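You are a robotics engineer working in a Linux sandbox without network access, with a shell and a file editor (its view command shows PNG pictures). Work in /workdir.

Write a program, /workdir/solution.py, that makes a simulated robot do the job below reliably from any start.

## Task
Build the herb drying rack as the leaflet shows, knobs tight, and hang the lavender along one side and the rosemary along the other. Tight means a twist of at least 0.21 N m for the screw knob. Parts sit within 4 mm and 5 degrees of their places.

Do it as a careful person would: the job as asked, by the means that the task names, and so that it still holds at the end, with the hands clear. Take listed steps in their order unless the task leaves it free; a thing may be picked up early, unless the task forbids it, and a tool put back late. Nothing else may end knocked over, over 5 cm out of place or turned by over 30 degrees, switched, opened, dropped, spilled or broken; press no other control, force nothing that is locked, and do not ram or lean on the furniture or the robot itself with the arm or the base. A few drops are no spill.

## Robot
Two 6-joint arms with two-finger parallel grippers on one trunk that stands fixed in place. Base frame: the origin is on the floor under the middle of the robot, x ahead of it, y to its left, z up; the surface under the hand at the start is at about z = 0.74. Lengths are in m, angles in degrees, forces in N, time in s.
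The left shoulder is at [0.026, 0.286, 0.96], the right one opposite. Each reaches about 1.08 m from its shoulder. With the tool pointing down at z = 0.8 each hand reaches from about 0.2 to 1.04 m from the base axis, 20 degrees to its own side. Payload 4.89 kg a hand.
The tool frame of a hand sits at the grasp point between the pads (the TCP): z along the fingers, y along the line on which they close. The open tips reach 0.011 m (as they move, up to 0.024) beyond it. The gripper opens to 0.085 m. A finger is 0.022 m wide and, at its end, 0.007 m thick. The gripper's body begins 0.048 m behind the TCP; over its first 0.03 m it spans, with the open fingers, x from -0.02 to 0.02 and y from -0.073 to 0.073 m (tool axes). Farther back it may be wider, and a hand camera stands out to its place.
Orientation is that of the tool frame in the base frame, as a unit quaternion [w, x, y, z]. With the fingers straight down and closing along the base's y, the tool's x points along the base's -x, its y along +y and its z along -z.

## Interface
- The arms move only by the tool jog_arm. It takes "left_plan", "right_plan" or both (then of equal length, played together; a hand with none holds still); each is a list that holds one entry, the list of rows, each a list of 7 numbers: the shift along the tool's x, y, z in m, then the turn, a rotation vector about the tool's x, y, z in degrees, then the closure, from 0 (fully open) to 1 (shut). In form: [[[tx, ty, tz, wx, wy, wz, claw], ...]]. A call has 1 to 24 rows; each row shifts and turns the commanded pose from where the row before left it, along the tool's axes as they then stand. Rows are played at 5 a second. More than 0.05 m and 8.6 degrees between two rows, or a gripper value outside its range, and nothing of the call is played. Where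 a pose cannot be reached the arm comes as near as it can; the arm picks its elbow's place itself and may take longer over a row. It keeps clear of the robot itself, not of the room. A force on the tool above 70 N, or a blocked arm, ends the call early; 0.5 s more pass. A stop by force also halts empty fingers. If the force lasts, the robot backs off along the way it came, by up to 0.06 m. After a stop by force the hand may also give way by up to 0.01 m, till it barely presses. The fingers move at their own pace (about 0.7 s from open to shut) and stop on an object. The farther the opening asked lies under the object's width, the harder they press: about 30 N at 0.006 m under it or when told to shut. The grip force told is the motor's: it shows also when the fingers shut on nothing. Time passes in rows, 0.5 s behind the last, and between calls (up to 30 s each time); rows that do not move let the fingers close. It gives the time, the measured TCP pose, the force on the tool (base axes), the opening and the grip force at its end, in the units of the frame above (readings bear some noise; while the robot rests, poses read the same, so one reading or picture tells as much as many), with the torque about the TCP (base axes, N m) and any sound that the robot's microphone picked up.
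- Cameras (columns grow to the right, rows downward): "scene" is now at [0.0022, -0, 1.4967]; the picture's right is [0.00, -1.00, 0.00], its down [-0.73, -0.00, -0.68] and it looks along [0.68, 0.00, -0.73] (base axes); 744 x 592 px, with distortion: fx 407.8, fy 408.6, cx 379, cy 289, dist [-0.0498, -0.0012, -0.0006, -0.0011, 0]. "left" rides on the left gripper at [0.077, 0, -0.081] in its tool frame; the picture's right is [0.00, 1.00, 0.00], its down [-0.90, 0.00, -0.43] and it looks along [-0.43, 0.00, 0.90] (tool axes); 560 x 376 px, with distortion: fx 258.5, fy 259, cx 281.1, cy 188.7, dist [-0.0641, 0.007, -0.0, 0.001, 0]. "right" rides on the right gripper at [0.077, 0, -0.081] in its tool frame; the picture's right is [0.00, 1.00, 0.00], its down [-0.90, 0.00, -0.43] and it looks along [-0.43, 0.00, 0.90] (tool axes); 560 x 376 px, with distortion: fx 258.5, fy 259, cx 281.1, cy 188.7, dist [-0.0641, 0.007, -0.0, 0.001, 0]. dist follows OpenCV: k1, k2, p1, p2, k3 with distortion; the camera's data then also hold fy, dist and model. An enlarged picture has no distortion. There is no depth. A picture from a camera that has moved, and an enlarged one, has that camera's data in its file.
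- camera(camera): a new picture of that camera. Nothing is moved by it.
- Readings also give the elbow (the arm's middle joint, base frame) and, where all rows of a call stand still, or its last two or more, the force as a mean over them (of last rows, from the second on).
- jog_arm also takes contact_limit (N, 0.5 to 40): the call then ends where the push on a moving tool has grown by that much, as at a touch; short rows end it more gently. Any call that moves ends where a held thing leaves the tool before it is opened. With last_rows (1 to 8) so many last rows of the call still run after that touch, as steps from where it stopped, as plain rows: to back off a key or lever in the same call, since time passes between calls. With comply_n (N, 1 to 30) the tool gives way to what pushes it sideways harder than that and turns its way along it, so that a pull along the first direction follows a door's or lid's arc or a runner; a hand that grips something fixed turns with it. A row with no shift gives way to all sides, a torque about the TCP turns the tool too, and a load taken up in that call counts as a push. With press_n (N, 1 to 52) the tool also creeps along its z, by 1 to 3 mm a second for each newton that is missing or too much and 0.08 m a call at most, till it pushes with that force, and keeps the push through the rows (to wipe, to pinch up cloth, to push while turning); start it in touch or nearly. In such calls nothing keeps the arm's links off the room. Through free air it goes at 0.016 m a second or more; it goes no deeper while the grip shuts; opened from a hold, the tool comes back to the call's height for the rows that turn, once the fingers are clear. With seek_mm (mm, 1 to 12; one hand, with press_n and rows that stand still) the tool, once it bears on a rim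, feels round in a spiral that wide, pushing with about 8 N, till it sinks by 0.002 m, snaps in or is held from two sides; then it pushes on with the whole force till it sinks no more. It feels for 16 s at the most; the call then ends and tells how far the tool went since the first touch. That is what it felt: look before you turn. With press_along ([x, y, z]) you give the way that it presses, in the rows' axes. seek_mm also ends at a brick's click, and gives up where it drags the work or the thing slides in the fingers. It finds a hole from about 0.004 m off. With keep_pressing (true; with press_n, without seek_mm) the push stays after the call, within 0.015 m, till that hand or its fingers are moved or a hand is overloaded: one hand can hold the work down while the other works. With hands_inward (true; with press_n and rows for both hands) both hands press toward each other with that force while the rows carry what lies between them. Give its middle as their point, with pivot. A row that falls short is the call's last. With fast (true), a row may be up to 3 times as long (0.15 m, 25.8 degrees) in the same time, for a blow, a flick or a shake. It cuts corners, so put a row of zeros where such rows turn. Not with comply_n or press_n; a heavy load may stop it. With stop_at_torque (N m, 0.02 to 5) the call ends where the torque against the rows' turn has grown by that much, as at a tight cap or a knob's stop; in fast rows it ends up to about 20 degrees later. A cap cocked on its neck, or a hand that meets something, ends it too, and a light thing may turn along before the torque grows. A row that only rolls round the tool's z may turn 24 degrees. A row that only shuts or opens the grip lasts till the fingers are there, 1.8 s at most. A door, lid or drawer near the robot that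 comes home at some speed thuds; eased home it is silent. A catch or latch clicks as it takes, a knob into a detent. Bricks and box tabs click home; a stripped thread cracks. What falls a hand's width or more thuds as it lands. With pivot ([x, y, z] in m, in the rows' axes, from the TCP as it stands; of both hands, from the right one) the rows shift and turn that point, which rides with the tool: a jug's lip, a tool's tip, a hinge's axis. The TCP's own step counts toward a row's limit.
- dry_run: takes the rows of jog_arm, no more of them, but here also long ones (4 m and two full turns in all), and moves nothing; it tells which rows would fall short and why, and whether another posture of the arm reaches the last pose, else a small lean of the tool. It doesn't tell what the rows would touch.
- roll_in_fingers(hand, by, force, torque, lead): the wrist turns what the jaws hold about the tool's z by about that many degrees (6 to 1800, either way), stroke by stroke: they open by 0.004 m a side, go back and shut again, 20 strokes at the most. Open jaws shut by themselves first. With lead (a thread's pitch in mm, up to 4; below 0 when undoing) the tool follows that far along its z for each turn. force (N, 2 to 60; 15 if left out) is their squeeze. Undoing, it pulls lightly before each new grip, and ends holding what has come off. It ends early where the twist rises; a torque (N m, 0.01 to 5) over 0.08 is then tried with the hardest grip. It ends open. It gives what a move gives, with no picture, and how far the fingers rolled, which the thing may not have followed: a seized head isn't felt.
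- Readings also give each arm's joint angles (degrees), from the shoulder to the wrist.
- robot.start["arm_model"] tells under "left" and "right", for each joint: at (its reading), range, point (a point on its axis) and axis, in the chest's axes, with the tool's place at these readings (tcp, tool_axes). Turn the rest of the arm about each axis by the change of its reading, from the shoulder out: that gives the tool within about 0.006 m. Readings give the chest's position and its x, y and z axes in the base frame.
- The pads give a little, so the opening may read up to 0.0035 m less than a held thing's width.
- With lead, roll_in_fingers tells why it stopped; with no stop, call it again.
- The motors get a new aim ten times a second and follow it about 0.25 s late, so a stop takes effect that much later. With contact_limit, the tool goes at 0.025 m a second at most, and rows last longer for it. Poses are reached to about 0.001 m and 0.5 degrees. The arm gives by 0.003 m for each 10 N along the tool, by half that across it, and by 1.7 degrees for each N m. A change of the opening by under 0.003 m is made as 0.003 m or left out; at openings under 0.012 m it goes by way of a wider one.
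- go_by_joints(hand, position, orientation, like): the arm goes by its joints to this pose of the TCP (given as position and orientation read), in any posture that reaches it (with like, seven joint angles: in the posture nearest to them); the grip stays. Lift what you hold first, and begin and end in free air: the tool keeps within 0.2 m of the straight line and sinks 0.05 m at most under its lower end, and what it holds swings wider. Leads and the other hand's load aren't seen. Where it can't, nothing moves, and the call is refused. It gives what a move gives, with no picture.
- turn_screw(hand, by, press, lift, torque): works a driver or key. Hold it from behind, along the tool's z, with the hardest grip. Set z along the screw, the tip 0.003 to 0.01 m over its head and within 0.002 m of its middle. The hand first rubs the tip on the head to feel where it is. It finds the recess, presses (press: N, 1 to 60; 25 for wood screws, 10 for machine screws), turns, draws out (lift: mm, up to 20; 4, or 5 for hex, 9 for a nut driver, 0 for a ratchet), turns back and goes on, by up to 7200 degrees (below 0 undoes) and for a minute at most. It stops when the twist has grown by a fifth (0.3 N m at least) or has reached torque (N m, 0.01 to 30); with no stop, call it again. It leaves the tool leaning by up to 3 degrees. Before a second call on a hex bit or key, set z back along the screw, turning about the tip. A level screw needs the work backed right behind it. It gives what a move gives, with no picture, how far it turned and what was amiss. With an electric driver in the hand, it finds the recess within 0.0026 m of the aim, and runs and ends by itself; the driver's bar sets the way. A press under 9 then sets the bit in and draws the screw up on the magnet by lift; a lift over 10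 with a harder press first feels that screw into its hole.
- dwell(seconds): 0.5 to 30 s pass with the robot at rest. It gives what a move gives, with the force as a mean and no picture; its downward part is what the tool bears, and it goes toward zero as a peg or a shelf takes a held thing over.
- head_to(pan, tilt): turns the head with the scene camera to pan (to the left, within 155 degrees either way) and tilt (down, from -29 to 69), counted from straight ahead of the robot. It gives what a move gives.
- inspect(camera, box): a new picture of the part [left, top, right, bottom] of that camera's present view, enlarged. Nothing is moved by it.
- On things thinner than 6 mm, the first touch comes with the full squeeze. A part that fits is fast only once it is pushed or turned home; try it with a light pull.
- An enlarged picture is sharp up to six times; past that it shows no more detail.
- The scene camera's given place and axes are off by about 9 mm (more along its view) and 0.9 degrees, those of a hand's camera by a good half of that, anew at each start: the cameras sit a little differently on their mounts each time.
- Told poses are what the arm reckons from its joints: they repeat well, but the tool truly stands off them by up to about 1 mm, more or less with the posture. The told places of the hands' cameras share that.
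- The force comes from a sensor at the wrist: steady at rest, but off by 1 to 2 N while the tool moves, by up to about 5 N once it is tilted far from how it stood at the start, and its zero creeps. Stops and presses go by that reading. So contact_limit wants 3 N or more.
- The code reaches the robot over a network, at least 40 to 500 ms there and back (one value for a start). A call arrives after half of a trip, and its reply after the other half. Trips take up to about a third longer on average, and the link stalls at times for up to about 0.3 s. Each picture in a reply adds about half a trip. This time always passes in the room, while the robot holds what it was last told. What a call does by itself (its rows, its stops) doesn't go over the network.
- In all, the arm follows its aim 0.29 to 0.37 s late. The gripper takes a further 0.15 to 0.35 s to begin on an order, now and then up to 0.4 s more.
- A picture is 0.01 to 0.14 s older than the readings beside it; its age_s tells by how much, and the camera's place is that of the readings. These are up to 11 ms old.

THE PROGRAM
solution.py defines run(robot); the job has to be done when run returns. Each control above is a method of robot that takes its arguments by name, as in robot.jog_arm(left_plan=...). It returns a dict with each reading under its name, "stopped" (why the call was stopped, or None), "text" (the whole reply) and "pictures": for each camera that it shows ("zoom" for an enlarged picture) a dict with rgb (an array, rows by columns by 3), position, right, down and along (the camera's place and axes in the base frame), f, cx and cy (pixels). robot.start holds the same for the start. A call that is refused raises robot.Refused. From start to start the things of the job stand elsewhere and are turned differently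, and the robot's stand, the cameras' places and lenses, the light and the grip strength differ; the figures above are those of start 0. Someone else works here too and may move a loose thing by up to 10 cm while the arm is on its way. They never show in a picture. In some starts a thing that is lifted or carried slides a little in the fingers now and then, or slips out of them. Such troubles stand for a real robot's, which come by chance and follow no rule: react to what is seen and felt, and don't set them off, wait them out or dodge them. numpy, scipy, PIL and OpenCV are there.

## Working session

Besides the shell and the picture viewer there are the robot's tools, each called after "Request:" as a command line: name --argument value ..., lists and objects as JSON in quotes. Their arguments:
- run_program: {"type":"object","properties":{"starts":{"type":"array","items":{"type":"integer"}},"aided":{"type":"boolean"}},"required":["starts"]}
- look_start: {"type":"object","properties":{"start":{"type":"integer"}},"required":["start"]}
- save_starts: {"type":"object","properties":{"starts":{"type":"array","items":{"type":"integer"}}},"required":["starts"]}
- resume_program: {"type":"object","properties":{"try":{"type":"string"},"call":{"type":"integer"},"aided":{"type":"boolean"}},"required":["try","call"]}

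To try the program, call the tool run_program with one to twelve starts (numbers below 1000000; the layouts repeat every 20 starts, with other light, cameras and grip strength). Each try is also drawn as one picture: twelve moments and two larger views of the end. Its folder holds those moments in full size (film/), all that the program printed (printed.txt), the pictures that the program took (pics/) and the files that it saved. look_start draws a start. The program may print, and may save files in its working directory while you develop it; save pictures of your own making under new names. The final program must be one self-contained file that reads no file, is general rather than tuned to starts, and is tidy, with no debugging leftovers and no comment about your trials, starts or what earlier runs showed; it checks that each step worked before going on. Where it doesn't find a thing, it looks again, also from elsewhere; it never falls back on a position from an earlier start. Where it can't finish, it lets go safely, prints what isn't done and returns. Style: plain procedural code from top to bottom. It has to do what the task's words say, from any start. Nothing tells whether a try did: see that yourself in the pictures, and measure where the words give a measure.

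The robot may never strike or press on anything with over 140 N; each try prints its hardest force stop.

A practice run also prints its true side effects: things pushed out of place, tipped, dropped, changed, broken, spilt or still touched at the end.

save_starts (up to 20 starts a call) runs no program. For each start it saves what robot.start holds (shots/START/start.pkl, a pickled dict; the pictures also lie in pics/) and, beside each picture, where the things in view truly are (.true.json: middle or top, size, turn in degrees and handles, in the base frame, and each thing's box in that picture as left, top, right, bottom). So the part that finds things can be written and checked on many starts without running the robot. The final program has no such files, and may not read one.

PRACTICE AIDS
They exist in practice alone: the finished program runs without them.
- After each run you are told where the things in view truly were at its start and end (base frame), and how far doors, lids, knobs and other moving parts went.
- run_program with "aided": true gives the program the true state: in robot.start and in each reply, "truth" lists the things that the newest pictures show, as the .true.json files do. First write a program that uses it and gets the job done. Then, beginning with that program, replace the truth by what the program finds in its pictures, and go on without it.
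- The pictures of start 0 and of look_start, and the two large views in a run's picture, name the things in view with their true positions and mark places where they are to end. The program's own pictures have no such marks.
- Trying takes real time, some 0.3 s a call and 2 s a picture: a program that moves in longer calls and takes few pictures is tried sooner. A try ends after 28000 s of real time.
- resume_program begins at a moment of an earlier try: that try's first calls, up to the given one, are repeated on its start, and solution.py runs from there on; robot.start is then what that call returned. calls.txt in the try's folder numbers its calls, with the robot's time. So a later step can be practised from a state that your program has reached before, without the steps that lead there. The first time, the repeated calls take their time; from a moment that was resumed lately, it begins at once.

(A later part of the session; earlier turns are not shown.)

Request:
run_program --starts '[55,57,58,63,65,66,67,68,69,70,71,72]' --aided true

```text
start 55: the program ran to its end; ended at 1169 s after 405 calls; force stops 0; side effects: rosemary bunch1 broken; rosemary bunch2 broken; picture: runs/021_start55/film.png
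truly, at the start (base frame, m): herb rack base middle [0.662, 0.079, 0.755], turned -83.0 degrees; rack post middle [0.746, 0.391, 0.848], turned -88.0 degrees; bud dish middle [0.511, 0.345, 0.753], turned -88.0 degrees; rack post middle [0.749, 0.316, 0.848], turned -88.0 degrees; bud dish middle [0.6, 0.348, 0.753], turned -88.0 degrees; slotted rail middle [0.598, 0.458, 0.75], turned -175.0 degrees; lavender bunch middle [0.523, -0.143, 0.756], turned -90.0 degrees; lavender bunch middle [0.524, -0.199, 0.756], turned -90.0 degrees; lavender bunch middle [0.525, -0.255, 0.756], turned -90.0 degrees; lavender bunch middle [0.526, -0.311, 0.756], turned -90.0 degrees; rosemary bunch middle [0.693, -0.141, 0.756], turned -90.0 degrees; rosemary bunch middle [0.694, -0.197, 0.756], turned -90.0 degrees; rosemary bunch middle [0.695, -0.253, 0.756], turned -90.0 degrees; rosemary bunch middle [0.696, -0.309, 0.756], turned -90.0 degrees; screw knob middle [0.678, 0.389, 0.754], turned 92.0 degrees; screw knob middle [0.669, 0.301, 0.754], turned 114.0 degrees
truly, at the end (base frame, m): herb rack base middle [0.662, 0.079, 0.755], turned -83.0 degrees; rack post middle [0.646, 0.204, 0.851], turned -84.0 degrees; bud dish middle [0.669, 0.024, 0.774], turned -83.0 degrees; rack post middle [0.678, -0.046, 0.851], turned -84.0 degrees; bud dish middle [0.654, 0.133, 0.774], turned -83.0 degrees; slotted rail middle [0.662, 0.078, 0.938], turned 97.0 degrees; lavender bunch middle [0.683, 0.046, 0.89], turned 29.0 degrees; lavender bunch middle [0.689, -0.002, 0.89], turned 29.0 degrees; lavender bunch middle [0.677, 0.093, 0.89], turned 29.0 degrees; lavender bunch middle [0.67, 0.14, 0.89], turned 29.0 degrees; rosemary bunch middle [0.693, -0.141, 0.756], turned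 -91.0 degrees; rosemary bunch middle [0.694, -0.197, 0.756], turned -91.0 degrees; rosemary bunch middle [0.648, 0.062, 0.89], turned 30.0 degrees; rosemary bunch middle [0.654, 0.015, 0.89], turned 30.0 degrees; screw knob middle [0.646, 0.203, 0.954], turned 60.0 degrees; screw knob middle [0.678, -0.046, 0.954], turned 171.0 degrees
Trying again: the dish is no longer where it was seen.
Trying again: the fingers did not shut on the rosemary.
Trying again: the fingers did not shut on the rosemary.
Trying again: the fingers did not shut on the rosemary.
Trying again: the fingers did not shut on the rosemary.
Trying again: the fingers did not shut on the rosemary.
Not finished: no loose rosemary can be found within reach.

start 57: the program ran to its end; ended at 1022 s after 399 calls; force stops 0; side effects: none; picture: runs/021_start57/film.png
truly, at the start (base frame, m): herb rack base middle [0.678, -0.024, 0.755], turned -73.0 degrees; rack post middle [0.792, 0.297, 0.848], turned -87.0 degrees; bud dish middle [0.557, 0.247, 0.753], turned -87.0 degrees; rack post middle [0.796, 0.222, 0.848], turned -87.0 degrees; bud dish middle [0.647, 0.251, 0.753], turned -87.0 degrees; slotted rail middle [0.664, 0.364, 0.75], turned 3.0 degrees; lavender bunch middle [0.582, -0.256, 0.756], turned -91.0 degrees; lavender bunch middle [0.582, -0.312, 0.756], turned -91.0 degrees; lavender bunch middle [0.582, -0.368, 0.756], turned -91.0 degrees; lavender bunch middle [0.582, -0.424, 0.756], turned -91.0 degrees; rosemary bunch middle [0.752, -0.256, 0.756], turned -91.0 degrees; rosemary bunch middle [0.752, -0.312, 0.756], turned -91.0 degrees; rosemary bunch middle [0.752, -0.368, 0.756], turned -91.0 degrees; rosemary bunch middle [0.752, -0.424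, 0.756], turned -91.0 degrees; screw knob middle [0.73, 0.266, 0.754], turned -3.0 degrees; screw knob middle [0.718, 0.19, 0.754], turned -50.0 degrees
truly, at the end (base frame, m): herb rack base middle [0.63, -0.025, 0.755], turned -73.0 degrees; rack post middle [0.592, 0.096, 0.851], turned -74.0 degrees; bud dish middle [0.646, -0.077, 0.774], turned -72.0 degrees; rack post middle [0.667, -0.145, 0.851], turned -74.0 degrees; bud dish middle [0.614, 0.028, 0.774], turned -73.0 degrees; slotted rail middle [0.63, -0.024, 0.938], turned -73.0 degrees; lavender bunch middle [0.642, -0.006, 0.89], turned 40.0 degrees; lavender bunch middle [0.655, -0.052, 0.89], turned 39.0 degrees; lavender bunch middle [0.67, -0.097, 0.89], turned 40.0 degrees; lavender bunch middle [0.627, 0.039, 0.89], turned 40.0 degrees; rosemary bunch middle [0.59, 0.051, 0.89], turned 40.0 degrees; rosemary bunch middle [0.604, 0.005, 0.89], turned 40.0 degrees; rosemary bunch middle [0.633, -0.087, 0.89], turned 40.0 degrees; rosemary bunch middle [0.618, -0.041, 0.89], turned 40.0 degrees; screw knob middle [0.592, 0.096, 0.954], turned -28.0 degrees; screw knob middle [0.667, -0.145, 0.954], turned 15.0 degrees
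The rack is built and the herbs are hung.

start 58: the program ran to its end; ended at 1209 s after 470 calls; force stops 0; side effects: none; picture: runs/021_start58/film.png
truly, at the start (base frame, m): herb rack base middle [0.837, 0.138, 0.755], turned -77.0 degrees; rack post middle [0.893, 0.447, 0.848], turned -90.0 degrees; bud dish middle [0.656, 0.408, 0.753], turned -90.0 degrees; rack post middle [0.893, 0.372, 0.848], turned -90.0 degrees; bud dish middle [0.746, 0.408, 0.753], turned -90.0 degrees; slotted rail middle [0.768, 0.52, 0.75], turned 0.0 degrees; lavender bunch middle [0.671, -0.098, 0.756], turned -88.0 degrees; lavender bunch middle [0.674, -0.154, 0.756], turned -88.0 degrees; lavender bunch middle [0.677, -0.21, 0.756], turned -88.0 degrees; lavender bunch middle [0.68, -0.266, 0.756], turned -88.0 degrees; rosemary bunch middle [0.841, -0.089, 0.756], turned -88.0 degrees; rosemary bunch middle [0.844, -0.145, 0.756], turned -88.0 degrees; rosemary bunch middle [0.847, -0.201, 0.756], turned -88.0 degrees; rosemary bunch middle [0.85, -0.257, 0.756], turned -88.0 degrees; screw knob middle [0.805, 0.422, 0.754], turned 17.0 degrees; screw knob middle [0.85, 0.368, 0.754], turned 154.0 degrees
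truly, at the end (base frame, m): herb rack base middle [0.746, 0.134, 0.755], turned -77.0 degrees; rack post middle [0.775, 0.012, 0.852], turned -78.0 degrees; bud dish middle [0.733, 0.189, 0.774], turned -77.0 degrees; rack post middle [0.717, 0.257, 0.851], turned -78.0 degrees; bud dish middle [0.758, 0.082, 0.774], turned -77.0 degrees; slotted rail middle [0.747, 0.134, 0.938], turned -77.0 degrees; lavender bunch middle [0.782, 0.057, 0.89], turned 37.0 degrees; lavender bunch middle [0.759, 0.151, 0.89], turned 36.0 degrees; lavender bunch middle [0.771, 0.105, 0.89], turned 35.0 degrees; lavender bunch middle [0.748, 0.198, 0.89], turned 35.0 degrees; rosemary bunch middle [0.712, 0.211, 0.89], turned 37.0 degrees; rosemary bunch middle [0.744, 0.07, 0.89], turned 34.0 degrees; rosemary bunch middle [0.722, 0.163, 0.89], turned 37.0 degrees; rosemary bunch middle [0.734, 0.117, 0.89], turned 37.0 degrees; screw knob middle [0.717, 0.257, 0.954], turned -52.0 degrees; screw knob middle [0.775, 0.013, 0.954], turned 141.0 degrees
Trying again: the dish is no longer where it was seen.
Trying again: the fingers met something on their way to the knob.
The rack is built and the herbs are hung.

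start 63: the program ran to its end; ended at 1025 s after 361 calls; force stops 0; side effects: none; picture: runs/021_start63/film.png
truly, at the start (base frame, m): herb rack base middle [0.628, 0.193, 0.755], turned -88.0 degrees; rack post middle [0.743, 0.497, 0.848], turned -90.0 degrees; bud dish middle [0.506, 0.458, 0.753], turned -90.0 degrees; rack post middle [0.743, 0.422, 0.848], turned -90.0 degrees; bud dish middle [0.596, 0.458, 0.753], turned -90.0 degrees; slotted rail middle [0.618, 0.57, 0.75], turned 0.0 degrees; lavender bunch middle [0.531, -0.046, 0.756], turned -93.0 degrees; lavender bunch middle [0.529, -0.102, 0.756], turned -93.0 degrees; lavender bunch middle [0.528, -0.158, 0.756], turned -93.0 degrees; lavender bunch middle [0.526, -0.213, 0.756], turned -93.0 degrees; rosemary bunch middle [0.701, -0.051, 0.756], turned -93.0 degrees; rosemary bunch middle [0.699, -0.107, 0.756], turned -93.0 degrees; rosemary bunch middle [0.698, -0.163, 0.756], turned -93.0 degrees; rosemary bunch middle [0.696, -0.219, 0.756], turned -93.0 degrees; screw knob middle [0.689, 0.504, 0.754], turned 72.0 degrees; screw knob middle [0.675, 0.422, 0.754], turned 90.0 degrees
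truly, at the end (base frame, m): herb rack base middle [0.628, 0.193, 0.755], turned -88.0 degrees; rack post middle [0.624, 0.319, 0.851], turned -90.0 degrees; bud dish middle [0.629, 0.138, 0.774], turned -89.0 degrees; rack post middle [0.631, 0.067, 0.851], turned -90.0 degrees; bud dish middle [0.626, 0.248, 0.774], turned -88.0 degrees; slotted rail middle [0.628, 0.193, 0.938], turned -89.0 degrees; lavender bunch middle [0.647, 0.111, 0.89], turned 23.0 degrees; lavender bunch middle [0.644, 0.208, 0.89], turned 24.0 degrees; lavender bunch middle [0.643, 0.255, 0.89], turned 25.0 degrees; lavender bunch middle [0.645, 0.159, 0.89], turned 25.0 degrees; rosemary bunch middle [0.61, 0.276, 0.89], turned 25.0 degrees; rosemary bunch middle [0.612, 0.18, 0.89], turned 24.0 degrees; rosemary bunch middle [0.611, 0.227, 0.89], turned 24.0 degrees; rosemary bunch middle [0.614, 0.132, 0.89], turned 26.0 degrees; screw knob middle [0.631, 0.067, 0.954], turned 43.0 degrees; screw knob middle [0.624, 0.319, 0.954], turned 64.0 degrees
The rack is built and the herbs are hung.

start 65: the program ran to its end; ended at 929 s after 371 calls; force stops 0; side effects: none; picture: runs/021_start65/film.png
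truly, at the start (base frame, m): herb rack base middle [0.774, 0.061, 0.755], turned -94.0 degrees; rack post middle [0.793, 0.397, 0.848], turned -90.0 degrees; bud dish middle [0.556, 0.358, 0.753], turned -90.0 degrees; rack post middle [0.793, 0.322, 0.848], turned -90.0 degrees; bud dish middle [0.646, 0.358, 0.753], turned -90.0 degrees; slotted rail middle [0.668, 0.47, 0.75], turned 0.0 degrees; lavender bunch middle [0.58, -0.158, 0.756], turned -91.0 degrees; lavender bunch middle [0.579, -0.214, 0.756], turned -91.0 degrees; lavender bunch middle [0.579, -0.27, 0.756], turned -91.0 degrees; lavender bunch middle [0.579, -0.326, 0.756], turned -91.0 degrees; rosemary bunch middle [0.75, -0.159, 0.756], turned -91.0 degrees; rosemary bunch middle [0.749, -0.215, 0.756], turned -91.0 degrees; rosemary bunch middle [0.749, -0.271, 0.756], turned -91.0 degrees; rosemary bunch middle [0.749, -0.327, 0.756], turned -91.0 degrees; screw knob middle [0.725, 0.397, 0.754], turned 90.0 degrees; screw knob middle [0.709, 0.329, 0.754], turned 135.0 degrees
truly, at the end (base frame, m): herb rack base middle [0.735, 0.091, 0.755], turned -94.0 degrees; rack post middle [0.743, 0.217, 0.851], turned -95.0 degrees; bud dish middle [0.731, 0.036, 0.774], turned -94.0 degrees; rack post middle [0.727, -0.034, 0.852], turned -95.0 degrees; bud dish middle [0.739, 0.146, 0.774], turned -94.0 degrees; slotted rail middle [0.735, 0.092, 0.938], turned -93.0 degrees; lavender bunch middle [0.747, 0.008, 0.891], turned 20.0 degrees; lavender bunch middle [0.751, 0.055, 0.891], turned 19.0 degrees; lavender bunch middle [0.752, 0.104, 0.89], turned 19.0 degrees; lavender bunch middle [0.755, 0.152, 0.89], turned 20.0 degrees; rosemary bunch middle [0.725, 0.175, 0.89], turned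 19.0 degrees; rosemary bunch middle [0.72, 0.127, 0.89], turned 19.0 degrees; rosemary bunch middle [0.719, 0.079, 0.89], turned 19.0 degrees; rosemary bunch middle [0.715, 0.031, 0.891], turned 19.0 degrees; screw knob middle [0.743, 0.217, 0.954], turned 63.0 degrees; screw knob middle [0.727, -0.033, 0.954], turned 132.0 degrees
The rack is built and the herbs are hung.

start 66: the program ran to its end; ended at 1320 s after 478 calls; force stops 0; side effects: none; picture: runs/021_start66/film.png
truly, at the start (base frame, m): herb rack base middle [0.813, 0.031, 0.755], turned -82.0 degrees; rack post middle [0.841, 0.362, 0.848], turned -89.0 degrees; bud dish middle [0.604, 0.321, 0.753], turned -89.0 degrees; rack post middle [0.841, 0.287, 0.848], turned -89.0 degrees; bud dish middle [0.694, 0.322, 0.753], turned -89.0 degrees; slotted rail middle [0.715, 0.434, 0.75], turned 1.0 degrees; lavender bunch middle [0.634, -0.219, 0.756], turned -92.0 degrees; lavender bunch middle [0.633, -0.275, 0.756], turned -92.0 degrees; lavender bunch middle [0.632, -0.331, 0.756], turned -92.0 degrees; lavender bunch middle [0.631, -0.387, 0.756], turned -92.0 degrees; rosemary bunch middle [0.804, -0.223, 0.756], turned -92.0 degrees; rosemary bunch middle [0.803, -0.279, 0.756], turned -92.0 degrees; rosemary bunch middle [0.802, -0.335, 0.756], turned -92.0 degrees; rosemary bunch middle [0.8, -0.391, 0.756], turned -92.0 degrees; screw knob middle [0.767, 0.356, 0.754], turned 14.0 degrees; screw knob middle [0.773, 0.287, 0.754], turned 91.0 degrees
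truly, at the end (base frame, m): herb rack base middle [0.694, 0.04, 0.755], turned -82.0 degrees; rack post middle [0.676, 0.165, 0.851], turned -83.0 degrees; bud dish middle [0.701, -0.015, 0.774], turned -82.0 degrees; rack post middle [0.711, -0.085, 0.851], turned -84.0 degrees; bud dish middle [0.686, 0.094, 0.774], turned -83.0 degrees; slotted rail middle [0.694, 0.039, 0.938], turned -82.0 degrees; lavender bunch middle [0.708, 0.054, 0.89], turned 31.0 degrees; lavender bunch middle [0.715, 0.006, 0.89], turned 31.0 degrees; lavender bunch middle [0.701, 0.102, 0.89], turned 31.0 degrees; lavender bunch middle [0.722, -0.041, 0.89], turned 31.0 degrees; rosemary bunch middle [0.673, 0.07, 0.89], turned 31.0 degrees; rosemary bunch middle [0.68, 0.023, 0.89], turned 32.0 degrees; rosemary bunch middle [0.687, -0.026, 0.89], turned 31.0 degrees; rosemary bunch middle [0.667, 0.119, 0.89], turned 31.0 degrees; screw knob middle [0.676, 0.165, 0.954], turned -19.0 degrees; screw knob middle [0.711, -0.085, 0.954], turned 59.0 degrees
The rack is built and the herbs are hung.

start 67: the program ran to its end; ended at 952 s after 386 calls; force stops 0; side effects: none; picture: runs/021_start67/film.png
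truly, at the start (base frame, m): herb rack base middle [0.673, 0.081, 0.755], turned -86.0 degrees; rack post middle [0.747, 0.379, 0.848], turned -90.0 degrees; bud dish middle [0.51, 0.341, 0.753], turned -90.0 degrees; rack post middle [0.747, 0.304, 0.848], turned -90.0 degrees; bud dish middle [0.596, 0.353, 0.753], turned 82.0 degrees; slotted rail middle [0.622, 0.453, 0.75], turned 0.0 degrees; lavender bunch middle [0.522, -0.15, 0.756], turned -90.0 degrees; lavender bunch middle [0.523, -0.206, 0.756], turned -90.0 degrees; lavender bunch middle [0.523, -0.262, 0.756], turned -90.0 degrees; lavender bunch middle [0.524, -0.318, 0.756], turned -90.0 degrees; rosemary bunch middle [0.692, -0.148, 0.756], turned -90.0 degrees; rosemary bunch middle [0.693, -0.204, 0.756], turned -90.0 degrees; rosemary bunch middle [0.693, -0.26, 0.756], turned -90.0 degrees; rosemary bunch middle [0.694, -0.316, 0.756], turned -90.0 degrees; screw knob middle [0.694, 0.348, 0.754], turned -144.0 degrees; screw knob middle [0.694, 0.285, 0.754], turned 159.0 degrees
truly, at the end (base frame, m): herb rack base middle [0.673, 0.081, 0.755], turned -86.0 degrees; rack post middle [0.682, -0.045, 0.851], turned -88.0 degrees; bud dish middle [0.677, 0.026, 0.774], turned -86.0 degrees; rack post middle [0.664, 0.206, 0.851], turned -87.0 degrees; bud dish middle [0.669, 0.135, 0.774], turned 94.0 degrees; slotted rail middle [0.674, 0.081, 0.938], turned -86.0 degrees; lavender bunch middle [0.693, 0.048, 0.89], turned 27.0 degrees; lavender bunch middle [0.696, 0.0, 0.89], turned 26.0 degrees; lavender bunch middle [0.688, 0.096, 0.89], turned 27.0 degrees; lavender bunch middle [0.685, 0.144, 0.89], turned 27.0 degrees; rosemary bunch middle [0.651, 0.163, 0.89], turned 27.0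 degrees; rosemary bunch middle [0.659, 0.067, 0.89], turned 27.0 degrees; rosemary bunch middle [0.662, 0.019, 0.89], turned 27.0 degrees; rosemary bunch middle [0.655, 0.113, 0.89], turned 26.0 degrees; screw knob middle [0.664, 0.206, 0.954], turned -170.0 degrees; screw knob middle [0.682, -0.045, 0.954], turned -136.0 degrees
The rack is built and the herbs are hung.

start 68: the program ran to its end; ended at 910 s after 319 calls; force stops 0; side effects: lavender bunch2 broken; picture: runs/021_start68/film.png
truly, at the start (base frame, m): herb rack base middle [0.669, -0.06, 0.755], turned 152.0 degrees; rack post middle [0.789, 0.294, 0.848], turned -84.0 degrees; bud dish middle [0.557, 0.23, 0.753], turned -84.0 degrees; rack post middle [0.796, 0.219, 0.848], turned -84.0 degrees; bud dish middle [0.647, 0.24, 0.753], turned -84.0 degrees; slotted rail middle [0.657, 0.353, 0.75], turned 6.0 degrees; lavender bunch middle [0.584, -0.269, 0.756], turned -93.0 degrees; lavender bunch middle [0.582, -0.325, 0.756], turned -93.0 degrees; lavender bunch middle [0.58, -0.381, 0.756], turned -93.0 degrees; lavender bunch middle [0.578, -0.437, 0.756], turned -93.0 degrees; rosemary bunch middle [0.754, -0.274, 0.756], turned -93.0 degrees; rosemary bunch middle [0.752, -0.33, 0.756], turned -93.0 degrees; rosemary bunch middle [0.75, -0.386, 0.756], turned -93.0 degrees; rosemary bunch middle [0.748, -0.442, 0.756], turned -93.0 degrees; screw knob middle [0.721, 0.287, 0.754], turned 96.0 degrees; screw knob middle [0.729, 0.212, 0.754], turned 96.0 degrees
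truly, at the end (base frame, m): herb rack base middle [0.668, 0.038, 0.755], turned 171.0 degrees; rack post middle [0.793, 0.019, 0.852], turned -100.0 degrees; bud dish middle [0.722, 0.03, 0.774], turned -9.0 degrees; rack post middle [0.543, 0.057, 0.851], turned -100.0 degrees; bud dish middle [0.613, 0.047, 0.774], turned -9.0 degrees; slotted rail middle [0.668, 0.039, 0.938], turned -9.0 degrees; lavender bunch middle [0.631, 0.027, 0.89], turned 104.0 degrees; lavender bunch middle [0.582, -0.325, 0.756], turned -93.0 degrees; lavender bunch middle [0.726, 0.014, 0.89], turned 105.0 degrees; lavender bunch middle [0.679, 0.022, 0.89], turned 104.0 degrees; rosemary bunch middle [0.754, -0.274, 0.756], turned -93.0 degrees; rosemary bunch middle [0.752, -0.33, 0.756], turned -93.0 degrees; rosemary bunch middle [0.75, -0.386, 0.756], turned -93.0 degrees; rosemary bunch middle [0.748, -0.442, 0.756], turned -93.0 degrees; screw knob middle [0.543, 0.057, 0.954], turned 58.0 degrees; screw knob middle [0.793, 0.019, 0.954], turned 69.0 degrees
Trying again: the left hand was stopped: stopped in row 5 (left hand): the held thing left the tool; the commanded pose is now the measured one.
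Trying again: the fingers did not shut on the dish.
Trying again: the fingers met something on their way to the dish.
Trying again: the fingers met something on their way to the dish.
Trying again: the fingers met something on their way to the dish.
Trying again: the rail is no longer where it was seen.
Trying again: the fingers did not shut on the lavender.
Not finished: no loose lavender can be found within reach.

start 69: the program ran to its end; ended at 921 s after 363 calls; force stops 0; side effects: none; picture: runs/021_start69/film.png
truly, at the start (base frame, m): herb rack base middle [0.618, 0.036, 0.755], turned 172.0 degrees; rack post middle [0.742, 0.318, 0.848], turned -87.0 degrees; bud dish middle [0.508, 0.267, 0.753], turned -87.0 degrees; rack post middle [0.746, 0.243, 0.848], turned -87.0 degrees; bud dish middle [0.597, 0.272, 0.753], turned -87.0 degrees; slotted rail middle [0.614, 0.385, 0.75], turned 3.0 degrees; lavender bunch middle [0.532, -0.256, 0.756], turned -91.0 degrees; lavender bunch middle [0.532, -0.312, 0.756], turned -91.0 degrees; lavender bunch middle [0.532, -0.368, 0.756], turned -91.0 degrees; lavender bunch middle [0.532, -0.424, 0.756], turned -91.0 degrees; rosemary bunch middle [0.702, -0.256, 0.756], turned -91.0 degrees; rosemary bunch middle [0.702, -0.312, 0.756], turned -91.0 degrees; rosemary bunch middle [0.702, -0.368, 0.756], turned -91.0 degrees; rosemary bunch middle [0.702, -0.424, 0.756], turned -91.0 degrees; screw knob middle [0.674, 0.315, 0.754], turned 93.0 degrees; screw knob middle [0.678, 0.24, 0.754], turned 93.0 degrees
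truly, at the end (base frame, m): herb rack base middle [0.619, 0.036, 0.755], turned 172.0 degrees; rack post middle [0.494, 0.054, 0.851], turned -98.0 degrees; bud dish middle [0.672, 0.028, 0.774], turned -8.0 degrees; rack post middle [0.743, 0.017, 0.851], turned -100.0 degrees; bud dish middle [0.564, 0.044, 0.774], turned -8.0 degrees; slotted rail middle [0.619, 0.037, 0.938], turned -8.0 degrees; lavender bunch middle [0.536, 0.033, 0.89], turned 103.0 degrees; lavender bunch middle [0.63, 0.018, 0.89], turned 104.0 degrees; lavender bunch middle [0.583, 0.026, 0.89], turned 104.0 degrees; lavender bunch middle [0.678, 0.011, 0.89], turned 104.0 degrees; rosemary bunch middle [0.702, 0.041, 0.89], turned 105.0 degrees; rosemary bunch middle [0.656, 0.048, 0.89], turned 105.0 degrees; rosemary bunch middle [0.56, 0.062, 0.89], turned 104.0 degrees; rosemary bunch middle [0.609, 0.055, 0.89], turned 104.0 degrees; screw knob middle [0.494, 0.054, 0.954], turned 57.0 degrees; screw knob middle [0.743, 0.017, 0.954], turned 63.0 degrees
The rack is built and the herbs are hung.

start 70: the program ran to its end; ended at 917 s after 370 calls; force stops 0; side effects: none; picture: runs/021_start70/film.png
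truly, at the start (base frame, m): herb rack base middle [0.823, 0.14, 0.755], turned -95.0 degrees; rack post middle [0.899, 0.44, 0.848], turned -90.0 degrees; bud dish middle [0.662, 0.401, 0.753], turned -90.0 degrees; rack post middle [0.899, 0.365, 0.848], turned -90.0 degrees; bud dish middle [0.752, 0.401, 0.753], turned -90.0 degrees; slotted rail middle [0.774, 0.513, 0.75], turned 0.0 degrees; lavender bunch middle [0.682, -0.106, 0.756], turned -91.0 degrees; lavender bunch middle [0.682, -0.162, 0.756], turned -91.0 degrees; lavender bunch middle [0.682, -0.218, 0.756], turned -91.0 degrees; lavender bunch middle [0.682, -0.274, 0.756], turned -91.0 degrees; rosemary bunch middle [0.852, -0.106, 0.756], turned -91.0 degrees; rosemary bunch middle [0.852, -0.162, 0.756], turned -91.0 degrees; rosemary bunch middle [0.852, -0.218, 0.756], turned -91.0 degrees; rosemary bunch middle [0.852, -0.274, 0.756], turned -91.0 degrees; screw knob middle [0.821, 0.408, 0.754], turned -99.0 degrees; screw knob middle [0.831, 0.365, 0.754], turned 90.0 degrees
truly, at the end (base frame, m): herb rack base middle [0.765, 0.141, 0.755], turned -95.0 degrees; rack post middle [0.776, 0.266, 0.851], turned -96.0 degrees; bud dish middle [0.76, 0.086, 0.774], turned -95.0 degrees; rack post middle [0.754, 0.015, 0.851], turned -96.0 degrees; bud dish middle [0.77, 0.195, 0.774], turned -95.0 degrees; slotted rail middle [0.766, 0.141, 0.938], turned -95.0 degrees; lavender bunch middle [0.78, 0.106, 0.89], turned 17.0 degrees; lavender bunch middle [0.784, 0.154, 0.89], turned 18.0 degrees; lavender bunch middle [0.776, 0.059, 0.89], turned 19.0 degrees; lavender bunch middle [0.788, 0.201, 0.89], turned 19.0 degrees; rosemary bunch middle [0.758, 0.225, 0.89], turned 18.0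 degrees; rosemary bunch middle [0.754, 0.177, 0.89], turned 18.0 degrees; rosemary bunch middle [0.749, 0.128, 0.89], turned 19.0 degrees; rosemary bunch middle [0.746, 0.08, 0.89], turned 18.0 degrees; screw knob middle [0.754, 0.015, 0.954], turned -125.0 degrees; screw knob middle [0.776, 0.266, 0.954], turned 62.0 degrees
The rack is built and the herbs are hung.

start 71: the program ran to its end; ended at 1106 s after 390 calls; force stops 0; side effects: none; picture: runs/021_start71/film.png
truly, at the start (base frame, m): herb rack base middle [0.624, 0.13, 0.755], turned 79.0 degrees; rack post middle [0.743, 0.447, 0.848], turned -90.0 degrees; bud dish middle [0.506, 0.408, 0.753], turned -90.0 degrees; rack post middle [0.743, 0.372, 0.848], turned -90.0 degrees; bud dish middle [0.596, 0.408, 0.753], turned -90.0 degrees; slotted rail middle [0.618, 0.52, 0.75], turned 0.0 degrees; lavender bunch middle [0.535, -0.091, 0.756], turned -91.0 degrees; lavender bunch middle [0.535, -0.147, 0.756], turned -91.0 degrees; lavender bunch middle [0.535, -0.203, 0.756], turned -91.0 degrees; lavender bunch middle [0.535, -0.259, 0.756], turned -91.0 degrees; rosemary bunch middle [0.705, -0.092, 0.756], turned -91.0 degrees; rosemary bunch middle [0.705, -0.148, 0.756], turned -91.0 degrees; rosemary bunch middle [0.705, -0.204, 0.756], turned -91.0 degrees; rosemary bunch middle [0.705, -0.26, 0.756], turned -91.0 degrees; screw knob middle [0.675, 0.447, 0.754], turned 90.0 degrees; screw knob middle [0.66, 0.361, 0.754], turned 58.0 degrees
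truly, at the end (base frame, m): herb rack base middle [0.624, 0.13, 0.755], turned 79.0 degrees; rack post middle [0.649, 0.254, 0.851], turned -103.0 degrees; bud dish middle [0.613, 0.076, 0.774], turned -101.0 degrees; rack post middle [0.599, 0.007, 0.851], turned -103.0 degrees; bud dish middle [0.635, 0.184, 0.774], turned -102.0 degrees; slotted rail middle [0.624, 0.129, 0.938], turned -101.0 degrees; lavender bunch middle [0.625, 0.045, 0.89], turned 11.0 degrees; lavender bunch middle [0.633, 0.092, 0.89], turned 11.0 degrees; lavender bunch middle [0.644, 0.139, 0.89], turned 12.0 degrees; lavender bunch middle [0.652, 0.186, 0.89], turned 11.0 degrees; rosemary bunch middle [0.617, 0.166, 0.89], turned 11.0 degrees; rosemary bunch middle [0.608, 0.12, 0.89], turned 11.0 degrees; rosemary bunch middle [0.595, 0.072, 0.89], turned 12.0 degrees; rosemary bunch middle [0.624, 0.213, 0.89], turned 12.0 degrees; screw knob middle [0.599, 0.007, 0.954], turned 62.0 degrees; screw knob middle [0.649, 0.254, 0.954], turned 123.0 degrees
The rack is built and the herbs are hung.

start 72: the program ran to its end; ended at 447 s after 219 calls; force stops 0; side effects: none; picture: runs/021_start72/film.png
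truly, at the start (base frame, m): herb rack base middle [0.688, 0.018, 0.755], turned -93.0 degrees; rack post middle [0.794, 0.342, 0.848], turned -91.0 degrees; bud dish middle [0.557, 0.308, 0.753], turned -91.0 degrees; rack post middle [0.793, 0.267, 0.848], turned -91.0 degrees; bud dish middle [0.647, 0.306, 0.753], turned -91.0 degrees; slotted rail middle [0.671, 0.418, 0.75], turned -1.0 degrees; lavender bunch middle [0.582, -0.206, 0.756], turned -91.0 degrees; lavender bunch middle [0.582, -0.262, 0.756], turned -91.0 degrees; lavender bunch middle [0.582, -0.318, 0.756], turned -91.0 degrees; lavender bunch middle [0.582, -0.374, 0.756], turned -91.0 degrees; rosemary bunch middle [0.752, -0.206, 0.756], turned -91.0 degrees; rosemary bunch middle [0.752, -0.262, 0.756], turned -91.0 degrees; rosemary bunch middle [0.752, -0.318, 0.756], turned -91.0 degrees; rosemary bunch middle [0.752, -0.374, 0.756], turned -91.0 degrees; screw knob middle [0.726, 0.344, 0.754], turned 89.0 degrees; screw knob middle [0.725, 0.298, 0.754], turned 68.0 degrees
truly, at the end (base frame, m): herb rack base middle [0.688, 0.018, 0.755], turned -93.0 degrees; rack post middle [0.695, 0.144, 0.851], turned -93.0 degrees; bud dish middle [0.684, -0.036, 0.774], turned -93.0 degrees; rack post middle [0.681, -0.107, 0.851], turned -93.0 degrees; bud dish middle [0.691, 0.073, 0.774], turned -93.0 degrees; slotted rail middle [0.689, 0.019, 0.938], turned -93.0 degrees; lavender bunch middle [0.582, -0.206, 0.756], turned -91.0 degrees; lavender bunch middle [0.582, -0.262, 0.756], turned -91.0 degrees; lavender bunch middle [0.582, -0.318, 0.756], turned -91.0 degrees; lavender bunch middle [0.582, -0.374, 0.756], turned -91.0 degrees; rosemary bunch middle [0.752, -0.206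, 0.756], turned -91.0 degrees; rosemary bunch middle [0.752, -0.262, 0.756], turned -91.0 degrees; rosemary bunch middle [0.752, -0.318, 0.756], turned -91.0 degrees; rosemary bunch middle [0.752, -0.374, 0.756], turned -91.0 degrees; screw knob middle [0.756, 0.238, 0.758], turned -82.0 degrees; screw knob middle [0.729, 0.242, 0.754], turned -135.0 degrees
Trying again: the left hand was stopped: stopped in row 9 (left hand): the held thing left the tool; the commanded pose is now the measured one.
Trying again: the fingers met something on their way to the knob.
Trying again: the fingers met something on their way to the knob.
Trying again: the fingers met something on their way to the knob.
Trying again: the fingers met something on their way to the knob.
Trying again: the fingers met something on their way to the knob.
Trying again: the fingers met something on their way to the knob.
Trying again: the fingers met something on their way to the knob.
Trying again: the fingers met something on their way to the knob.
Trying again: the fingers met something on their way to the knob.
Trying again: the fingers met something on their way to the knob.
Trying again: the fingers met something on their way to the knob.
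Trying again: the fingers met something on their way to the knob.
Not finished: a knob could not be put in its place.
```

```bash
cd /workdir && cat dev/lg.sh; grep -n "TROUBLE\|==" runs/021_start55/log.txt | tail -22; dev/lg.sh 021_start55 '== rosemary (-1, -0.0615) 0' 1 >/dev/null; grep -n " r p=" runs/021_start55/log.txt | grep -v "g=0" | cut -c1-190 | tail -50
```

```text
#!/bin/bash
# lg.sh run 'from' nlines [width]
awk -v a="$2" 'index($0,a){f=1} f' /workdir/runs/$1/log.txt | sed -e "s/; the commanded pose.*//" -e "s/{'contact_limit': \([0-9.]*\)}/L\1/" -e "s/stopped in row \([0-9]*\) (\(left\|right\) hand): the force on the tool changed by as much as was asked/TOUCH\1/" -e 's/_outline//' -e 's/  */ /g' | head -$3 | cut -c1-${4:-150}
93:== post 1 0 106.3
118:== post -1 0 134.2
144:== rail 0 0 160.5
171:== knob -1 0 196.1
203:== knob 1 0 394.2
236:== lavender (1, -0.0615) 0 595.3
281:== lavender (1, -0.0135) 0 649.5
324:== lavender (1, 0.0345) 0 699.6
367:== lavender (1, 0.0825) 0 750.7
410:== rosemary (-1, -0.0615) 0 801.6
455:== rosemary (-1, -0.0135) 0 854.2
500:== rosemary (-1, 0.0345) 0 907.3
512:TROUBLE the fingers did not shut on the rosemary
513:== rosemary (-1, 0.0345) 1 924.4
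525:TROUBLE the fingers did not shut on the rosemary
526:== rosemary (-1, 0.0345) 2 936.5
543:TROUBLE the fingers did not shut on the rosemary
544:== rosemary (-1, 0.0345) 3 954.7
556:TROUBLE the fingers did not shut on the rosemary
557:== rosemary (-1, 0.0345) 4 968.4
607:TROUBLE the fingers did not shut on the rosemary
608:== rosemary (-1, 0.0345) 5 1054.8
245:  t=607 r p=[ 572.1 -310.8  771.2] z=[-2.8  0.1] yaw=0.6 F=[0.2, -0.5, 0.3] T=[0.07 0.01 0.  ] w=17.5 g=13  
247:  t=611 r p=[ 572.1 -310.8  771.1] z=[-2.8  0.1] yaw=0.6 F=[0.2, -0.2, 0.1] T=[0.03 0.02 0.  ] w=17.9 g=5  
248:  t=613 r p=[ 572.3 -310.8  840.9] z=[-2.8  0.1] yaw=0.4 F=[0.1, 0.5, 0.0] T=[-0.07  0.    0.01] w=17.9 g=4  
249:  t=617 r p=[ 577.8 -200.1 1019.9] z=[ 0.2 40.6] yaw=89.9 F=[0.4, 2.2, -0.1] T=[-0.19  0.07  0.11] w=17.9 g=5  
290:  t=662 r p=[ 570.2 -255.2  769.3] z=[-2.1  0. ] yaw=0.5 F=[0.1, 0.0, 0.6] T=[ 0.   -0.02  0.01] w=17.9 g=6  
291:  t=664 r p=[ 570.4 -255.3  839.5] z=[-2.2  0. ] yaw=0.5 F=[0.3, -0.3, 0.0] T=[0.03 0.01 0.01] w=17.9 g=5  
292:  t=668 r p=[ 577.5 -199.8 1020.4] z=[-0.2 40.5] yaw=90.0 F=[0.1, 2.7, -0.2] T=[-0.22  0.04  0.09] w=17.9 g=5  
333:  t=713 r p=[ 569.9 -143.5  770.1] z=[-2.5 -0.1] yaw=0.6 F=[-0.2, 0.7, 0.7] T=[-0.1  -0.03  0.01] w=17.9 g=6  
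334:  t=714 r p=[ 569.8 -143.6  839.9] z=[-2.4 -0.1] yaw=0.6 F=[0.1, 0.3, -0.6] T=[-0.04 -0.01 -0.01] w=17.9 g=6  
335:  t=719 r p=[ 577.9 -200.2 1019.7] z=[-0.3 40.7] yaw=90.1 F=[-0.4, 3.0, 1.0] T=[-0.38  0.    0.04] w=17.9 g=5  
376:  t=764 r p=[ 570.8 -198.7  769.8] z=[-2.9  0.1] yaw=0.6 F=[-0.2, 0.3, 0.7] T=[-0.02 -0.04  0.01] w=17.9 g=5  
377:  t=766 r p=[ 570.5 -198.9  840.4] z=[-2.9  0.1] yaw=0.6 F=[0.7, 0.0, 0.0] T=[ 0.01  0.09 -0.01] w=17.9 g=6  
378:  t=770 r p=[ 578.  -199.9 1020. ] z=[ 0.  40.5] yaw=89.9 F=[-0.1, 2.1, 0.3] T=[-0.23  0.03  0.07] w=17.9 g=5  
419:  t=815 r p=[ 741.8 -307.9  770.6] z=[-1.4 -0.1] yaw=0.6 F=[0.3, -0.1, 0.3] T=[0.01 0.02 0.03] w=17.9 g=7  
420:  t=817 r p=[ 741.7 -307.9  840.6] z=[-1.4 -0.1] yaw=0.6 F=[0.0, 0.1, -0.5] T=[-0.01 -0.01 -0.01] w=17.9 g=8  
421:  t=822 r p=[ 577.6 -200.  1020.4] z=[ 0.1 40.7] yaw=89.9 F=[0.4, 2.4, 0.6] T=[-0.27  0.06  0.13] w=17.9 g=8  
464:  t=868 r p=[ 740.5 -251.7  769.5] z=[-1.3  0.3] yaw=0.4 F=[-0.5, 0.2, 0.4] T=[-0.05 -0.1   0.03] w=17.5 g=4  
465:  t=870 r p=[ 740.2 -251.8  839.1] z=[-1.3  0.3] yaw=0.4 F=[0.4, 0.2, -0.5] T=[-0.04  0.03  0.  ] w=17.5 g=3  
466:  t=875 r p=[ 576.7 -199.7 1019.7] z=[-0.1 40.3] yaw=90.3 F=[0.1, 2.6, 0.6] T=[-0.28  0.05  0.1 ] w=17.5 g=4  
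522:  t=934 r p=[ 739.1 -197.1  770.6] z=[-0.6 -0.4] yaw=-1.2 F=[-0.1, 0.0, 0.3] T=[0.02 0.   0.  ] w=16.8 g=1  
540:  t=952 r p=[ 740.1 -140.2  769.4] z=[-2.5 -0. ] yaw=0.4 F=[-0.1, 0.5, 0.7] T=[-0.04 -0.03  0.03] w=21.8 g=2  ['stopped in row 1 (right hand): the held thing left the tool; the commanded
553:  t=966 r p=[ 738.6 -142.3  771.7] z=[-1.6  0. ] yaw=3.4 F=[0.1, -0.3, 0.3] T=[ 0.05 -0.02  0.02] w=16.8 g=1  
```

```bash
cd /workdir && dev/lg.sh 021_start55 '== rosemary (-1, 0.0345) 0' 58 170; echo; grep -n "TROUBLE\|==" runs/021_start68/log.txt | tail -8
```

```text
== rosemary (-1, 0.0345) 0 907.3
 t=913 r p=[ 765. -204.6 854.3] z=[-0.2 0.3] yaw=0.2 F=[-0.4, 0.3, 0.7] T=[-0.06 -0.06 0.03] w=31.6 g=0 
pic 88 right f=231
spot rosemary [[0.565, 0.765, -0.198, 180.0], [0.556, 0.762, -0.143, 180.0]]
FIT [88] bunch sup=0.95 m=17 at=[ 761.5 -196.2 752. ] yaw=-179.7 d=[-2.3 -1.3 -3.4] [ 0.3 1.2 -0. ] err=[-4.5 0.4 -1.7] tilt=93
 t=916 r p=[ 740.3 -196.2 798.6] z=[-1.8 -0.1] yaw=0.4 F=[0.0, 0.0, 0.6] T=[-0.02 -0.01 0.01] w=31.6 g=0 
pic 89 right f=530
FIT [88, 89] bunch sup=0.76 m=18 at=[ 761.6 -196.1 752.2] yaw=-179.5 d=[ 0.1 -0.1 0.1] [ 0.2 0.2 -0. ] err=[-4.4 0.3 -1.8] tilt=93
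 t=919 r p=[ 739.4 -196.2 769.8] z=[-1.8 0. ] yaw=0.5 F=[0.1, 0.3, 0.3] T=[-0.06 -0.01 0.02] w=31.6 g=0 L4.0 
 t=922 r p=[ 739.4 -196.1 769.9] z=[-1.8 0. ] yaw=0.5 F=[-0.3, -0.2, 0.6] T=[ 0.02 -0.07 0.02] w=15.6 g=0 
 t=923 r p=[ 739.4 -196.1 769.9] z=[-1.8 0. ] yaw=0.5 F=[0.1, 0.2, 0.5] T=[-0.05 -0.02 0.02] w=31.2 g=0 
 t=924 r p=[ 740. -196.1 797.9] z=[-1.8 0. ] yaw=0.5 F=[-0.7, -0.1, 0.1] T=[-0.01 -0.1 0. ] w=31.2 g=0 
TROUBLE the fingers did not shut on the rosemary
== rosemary (-1, 0.0345) 1 924.4
 t=926 r p=[ 761.7 -196.7 852.3] z=[-0.2 0.2] yaw=-0.1 F=[-0.2, -0.1, -0.2] T=[ 0.01 -0.05 0. ] w=31.2 g=0 
pic 90 right f=231
spot rosemary [[0.582, 0.761, -0.141, 180.0], [0.475, 0.764, -0.196, 180.0]]
FIT [90] bunch sup=0.77 m=8 at=[ 760.7 -197.5 753. ] yaw=178.7 d=[-1.3 1.4 -3.2] [-1.3 0.7 -0. ] err=[-5.2 1.1 -0.1] tilt=93
 t=929 r p=[ 739.4 -196.8 798.9] z=[-2.2 0.1] yaw=-1.6 F=[0.1, 0.0, 0.0] T=[0. 0. 0.01] w=31.2 g=0 
pic 91 right f=527
FIT [90, 91] bunch sup=0.60 m=2 at=[ 761.6 -197.1 752.7] yaw=179.2 d=[-0.3 -0.5 0.9] [ 0.5 1.5 -0. ] err=[-4.4 1. -2.4] tilt=93
 t=932 r p=[ 739.1 -197.1 770.6] z=[-0.6 -0.4] yaw=-1.2 F=[0.0, -0.1, 0.6] T=[ 0.03 -0.01 0.02] w=31.2 g=0 L4.0 
 t=934 r p=[ 739.1 -197.1 770.6] z=[-0.6 -0.4] yaw=-1.2 F=[-0.1, 0.0, 0.3] T=[0.02 0. 0. ] w=16.8 g=1 
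 t=935 r p=[ 739.1 -197. 770.6] z=[-0.6 -0.4] yaw=-1.2 F=[-0.2, 0.0, 0.4] T=[ 0.01 -0.03 0.02] w=31.6 g=0 
 t=936 r p=[ 739.2 -197.3 799.3] z=[-2.2 0.1] yaw=-1.2 F=[-0.1, 0.2, -0.4] T=[-0.01 -0.02 0. ] w=31.6 g=0 
TROUBLE the fingers did not shut on the rosemary
== rosemary (-1, 0.0345) 2 936.5
 t=938 r p=[ 761. -197.1 853.3] z=[-0.2 -0.3] yaw=-1.5 F=[0.0, 0.0, 0.8] T=[ 0. -0.02 0. ] w=31.6 g=0 
pic 92 right f=231
spot rosemary [[0.548, 0.763, -0.143, 180.0], [0.537, 0.763, -0.198, 180.0]]
FIT [92] bunch sup=0.68 m=6 at=[ 761.1 -198.2 752.2] yaw=178.5 d=[-2.1 0.7 -2. ] [-1.5 0.8 -0. ] err=[-4.8 0.7 -1. ] tilt=93
FIT [92] bunch sup=0.95 m=19 at=[ 760.7 -139.8 752.2] yaw=-179.4 d=[-2.1 -2.7 -2.4] [0.6 1. 0. ] err=[-4.3 0.4 -1.3] tilt=93
 t=943 r p=[ 761.1 -139.1 851.6] z=[-0.2 -0.1] yaw=0.4 F=[0.1, 0.0, -0.1] T=[0.01 0.01 0.02] w=31.6 g=0 
pic 93 right f=231
spot rosemary [[0.532, 0.763, -0.197, 180.0], [0.531, 0.763, -0.142, 180.0]]
FIT [93] bunch sup=0.87 m=17 at=[ 760.9 -140.2 751.5] yaw=-179.6 d=[-2.7 -2.1 -2.2] [ 0.4 0.9 -0. ] err=[-4.1 0.3 -1.8] tilt=93
 t=946 r p=[ 740.1 -139.9 797.3] z=[-2.1 0.1] yaw=0.3 F=[-0.1, 0.5, 0.3] T=[-0.07 -0.04 0.03] w=31.6 g=0 
pic 94 right f=527
FIT [93, 94] bunch sup=0.84 m=17 at=[ 761.4 -140.1 751.5] yaw=-179.6 d=[ 0. -0. 0.5] [-0. -0.5 -0. ] err=[-3.5 0.3 -1.2] tilt=93
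 t=949 r p=[ 740.1 -140.3 769.3] z=[-2.5 -0. ] yaw=0.4 F=[-0.2, 0.6, 0.8] T=[-0.07 -0.04 0.02] w=31.6 g=0 L4.0 
 t=952 r p=[ 740.1 -140.2 769.4] z=[-2.5 -0. ] yaw=0.4 F=[-0.1, 0.5, 0.7] T=[-0.04 -0.03 0.03] w=21.8 g=2 ['stopped in row 1 (right hand): the held thing left the tool
 t=953 r p=[ 740.1 -140.2 769.4] z=[-2.5 -0. ] yaw=0.4 F=[0.0, 0.4, 0.6] T=[-0.04 -0.01 0.02] w=31.2 g=0 
 t=955 r p=[ 739.3 -140.4 797.5] z=[-2. 0.1] yaw=0.4 F=[-0.2, 0.0, -0.2] T=[ 0.01 -0.04 0. ] w=31.2 g=0 
TROUBLE the fingers did not shut on the rosemary
== rosemary (-1, 0.0345) 3 954.7
 t=958 r p=[ 760.6 -140.5 851. ] z=[ 0. -0.2] yaw=0.4 F=[-0.2, -0.5, 0.4] T=[ 0.06 -0.04 0.04] w=31.2 g=0 
pic 95 right f=231
spot rosemary [[0.521, 0.763, -0.198, 180.0], [0.443, 0.763, -0.14, 180.0]]
FIT [95] bunch sup=0.73 m=6 at=[ 760.2 -141.5 753.8] yaw=-177.5 d=[-0.5 1.3 -3.2] [2.5 0.7 0. ] err=[-4.7 -3.7 0.6] tilt=93
 t=961 r p=[ 739.3 -142.4 799.6] z=[-2.1 0.1] yaw=2.5 F=[-0.2, 0.1, 0.9] T=[-0.03 -0.03 0.03] w=31.2 g=0 
pic 96 right f=529
FIT [95, 96] bunch sup=0.52 m=3 at=[ 760.3 -141.1 753.9] yaw=-176.8 d=[ 0.1 -0.4 0.1] [ 0.7 1. -0. ] err=[-4.5 -4.2 -0.5] tilt=93
 t=964 r p=[ 738.6 -142.3 771.6] z=[-1.6 0. ] yaw=3.4 F=[-0.2, -0.3, 0.4] T=[ 0.02 -0.05 0.02] w=31.2 g=0 L4.0 
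 t=966 r p=[ 738.6 -142.3 771.7] z=[-1.6 0. ] yaw=3.4 F=[0.1, -0.3, 0.3] T=[ 0.05 -0.02 0.02] w=16.8 g=1 
 t=967 r p=[ 738.6 -142.3 771.7] z=[-1.6 0. ] yaw=3.4 F=[-0.3, -0.2, 0.0] T=[ 0.02 -0.05 0.02] w=31.6 g=0 
 t=968 r p=[ 739.1 -142.4 799.5] z=[-2.4 0. ] yaw=2.5 F=[0.6, 0.6, 0.5] T=[-0.08 0.09 -0.01] w=31.6 g=0 
TROUBLE the fingers did not shut on the rosemary
== rosemary (-1, 0.0345) 4 968.4

279:== knob -1 0 284.6
311:== knob 1 0 482.6
346:== lavender (-1, -0.0615) 0 680.2
360:TROUBLE the fingers did not shut on the lavender
361:== lavender (-1, -0.0615) 1 696.8
409:== lavender (-1, -0.0135) 0 740.5
452:== lavender (-1, 0.0345) 0 787.6
495:== lavender (-1, 0.0825) 0 832.9
```

```bash
cd /workdir && for s in 55 57 58 63 65 66 67 68 69 70 71; do echo $s $(grep "^pads right" runs/021_start$s/log.txt); grep "FIT \[[0-9]*, [0-9]*\] bunch" runs/021_start$s/log.txt | sed 's/.*err=//; s/tilt.*//' | tr -s ' ' | head -8 | tr '\n' ' '; echo; done; python3 dev/ov.py /workdir/runs/021_start55 2 89 89r 91r 94r
```

```text
55 pads right 1.0 [ 5.41 -0.56 -1.46 -0.03 -0.22 0.07]
[-4.2 -0.1 -0.2]  [-4.3 -0.2 -1.4]  [-3.9 -0.1 -0.9]  [-3.5 0. -1. ]  [-4.4 0.5 -2.3]  [-4.2 0.4 -3.1]  [-4.4 0.3 -1.8]  [-4.4 1. -2.4]  
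57 pads right 0.99 [ 1.68 4.67 -9.01 0.32 0.17 -0.13]
[-3.4 -0.4 -1.7]  [-3.1 0.7 -1.6]  [-3.4 0.7 -1.9]  [-3.4 0.8 -1.7]  [-3.9 0.9 -3. ]  [-3.4 0.8 -2.1]  [-3.9 1. -3. ]  [-3.9 0.8 -2. ]  
58 pads right 1.0 [-3. 0.38 9.62 0.22 -0.19 -0.01]
[-2.9 0.3 -1.9]  [-2.7 0.5 -2.3]  [-3.1 0.4 -1. ]  [-2.5 0.3 -2.7]  [-3.3 0.5 -1.9]  [-3.5 0.4 -3.1]  [-3.5 0.6 -2.6]  [-3.4 0.3 -3.1]  
63 pads right 1.0 [ 0.68 3.97 0.12 -0.01 0.25 0.06]
[-3.9 1.2 -1.2]  [-3. 0.9 -1.6]  [-4.4 0.3 -2.2]  [-3.8 1.1 -0.9]  [-4.5 1.1 -2.8]  [-4.2 0.9 -3.6]  [-4.8 1. -3.4]  [-4.7 1.1 -2.8]  
65 pads right 1.0 [-4.06 1.48 0.15 0.5 -0.19 0.03]
[-3. 0.7 -1.1]  [-3.1 0.6 -1.2]  [-2.3 0.6 -1.9]  [-2.9 0.4 -1.8]  [-3.4 1.2 -2.4]  [-3.1 1. -2.4]  [-2.6 1.1 -3.2]  [-3.5 1.1 -2.6]  
66 pads right 1.0 [ 2.59 -0.19 1.5 0.86 0.11 0.17]
[-2.2 1.1 -1.3]  [-1.9 1.4 -0.9]  [-2. 1.1 -1.8]  [-2.3 1.1 -1.2]  [-2.5 1.4 -3.4]  [-2.5 1.4 -2.5]  [-2.3 1.4 -2.7]  [-1.7 1.4 -3.1]  
67 pads right 1.0 [ 0.34 5.03 7.66 0.2 -0.24 0.32]
[-3.1 0.4 -1.3]  [-2.4 0.5 -1.5]  [-2.8 0.6 -1.5]  [-3.1 0.6 -1.3]  [-3.4 0.5 -3.6]  [-3.6 0.5 -1.9]  [-3.8 0.5 -4.2]  [-3.2 0.5 -0.9]  
68 pads right 0.99 [-0.65 -8.46 -3.42 0.45 -0.03 0.1 ]
[-2.4 1.6 -1.2]  [-3. 1.5 -2.4]  [-2.1 1.6 -1.2]  [-3.6 1.8 -1.2]  
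69 pads right 1.0 [-1.87 2.77 8. 0.1 -0.36 0.2 ]
[-3.5 0.4 -0.8]  [-3.4 0.6 -0.8]  [-2.5 0.6 -1.7]  [-3.3 0.6 -0.7]  [-3.9 0.5 -2. ]  [-3.7 0.3 -2. ]  [-3.9 0.5 -1.9]  [-2.9 0.3 -1.7]  
70 pads right 1.0 [ 3.27 -0.78 3.79 0.64 0.04 -0.27]
[-3.4 0.8 -0.9]  [-3.2 1.2 -0.9]  [-3.2 1.2 -1.8]  [-3.4 1.1 -1.8]  [-3.2 1.2 -2.9]  [-3.2 1.2 -2.1]  [-2.4 1.5 -1.9]  [-2.7 1.5 -3.6]  
71 pads right 1.0 [ 2.48 4.1 5.19 0.13 -0.12 0.38]
[-2.7 -0.1 0.1]  [-1.9 -0.1 -0.9]  [-2.7 -0. 0.3]  [-1.6 -0.1 -0.6]  [-2.8 0.1 -1.4]  [-2.4 0.2 -2.2]  [-2.5 0.2 -1.8]  [-2.7 0.2 -0.9]  
```

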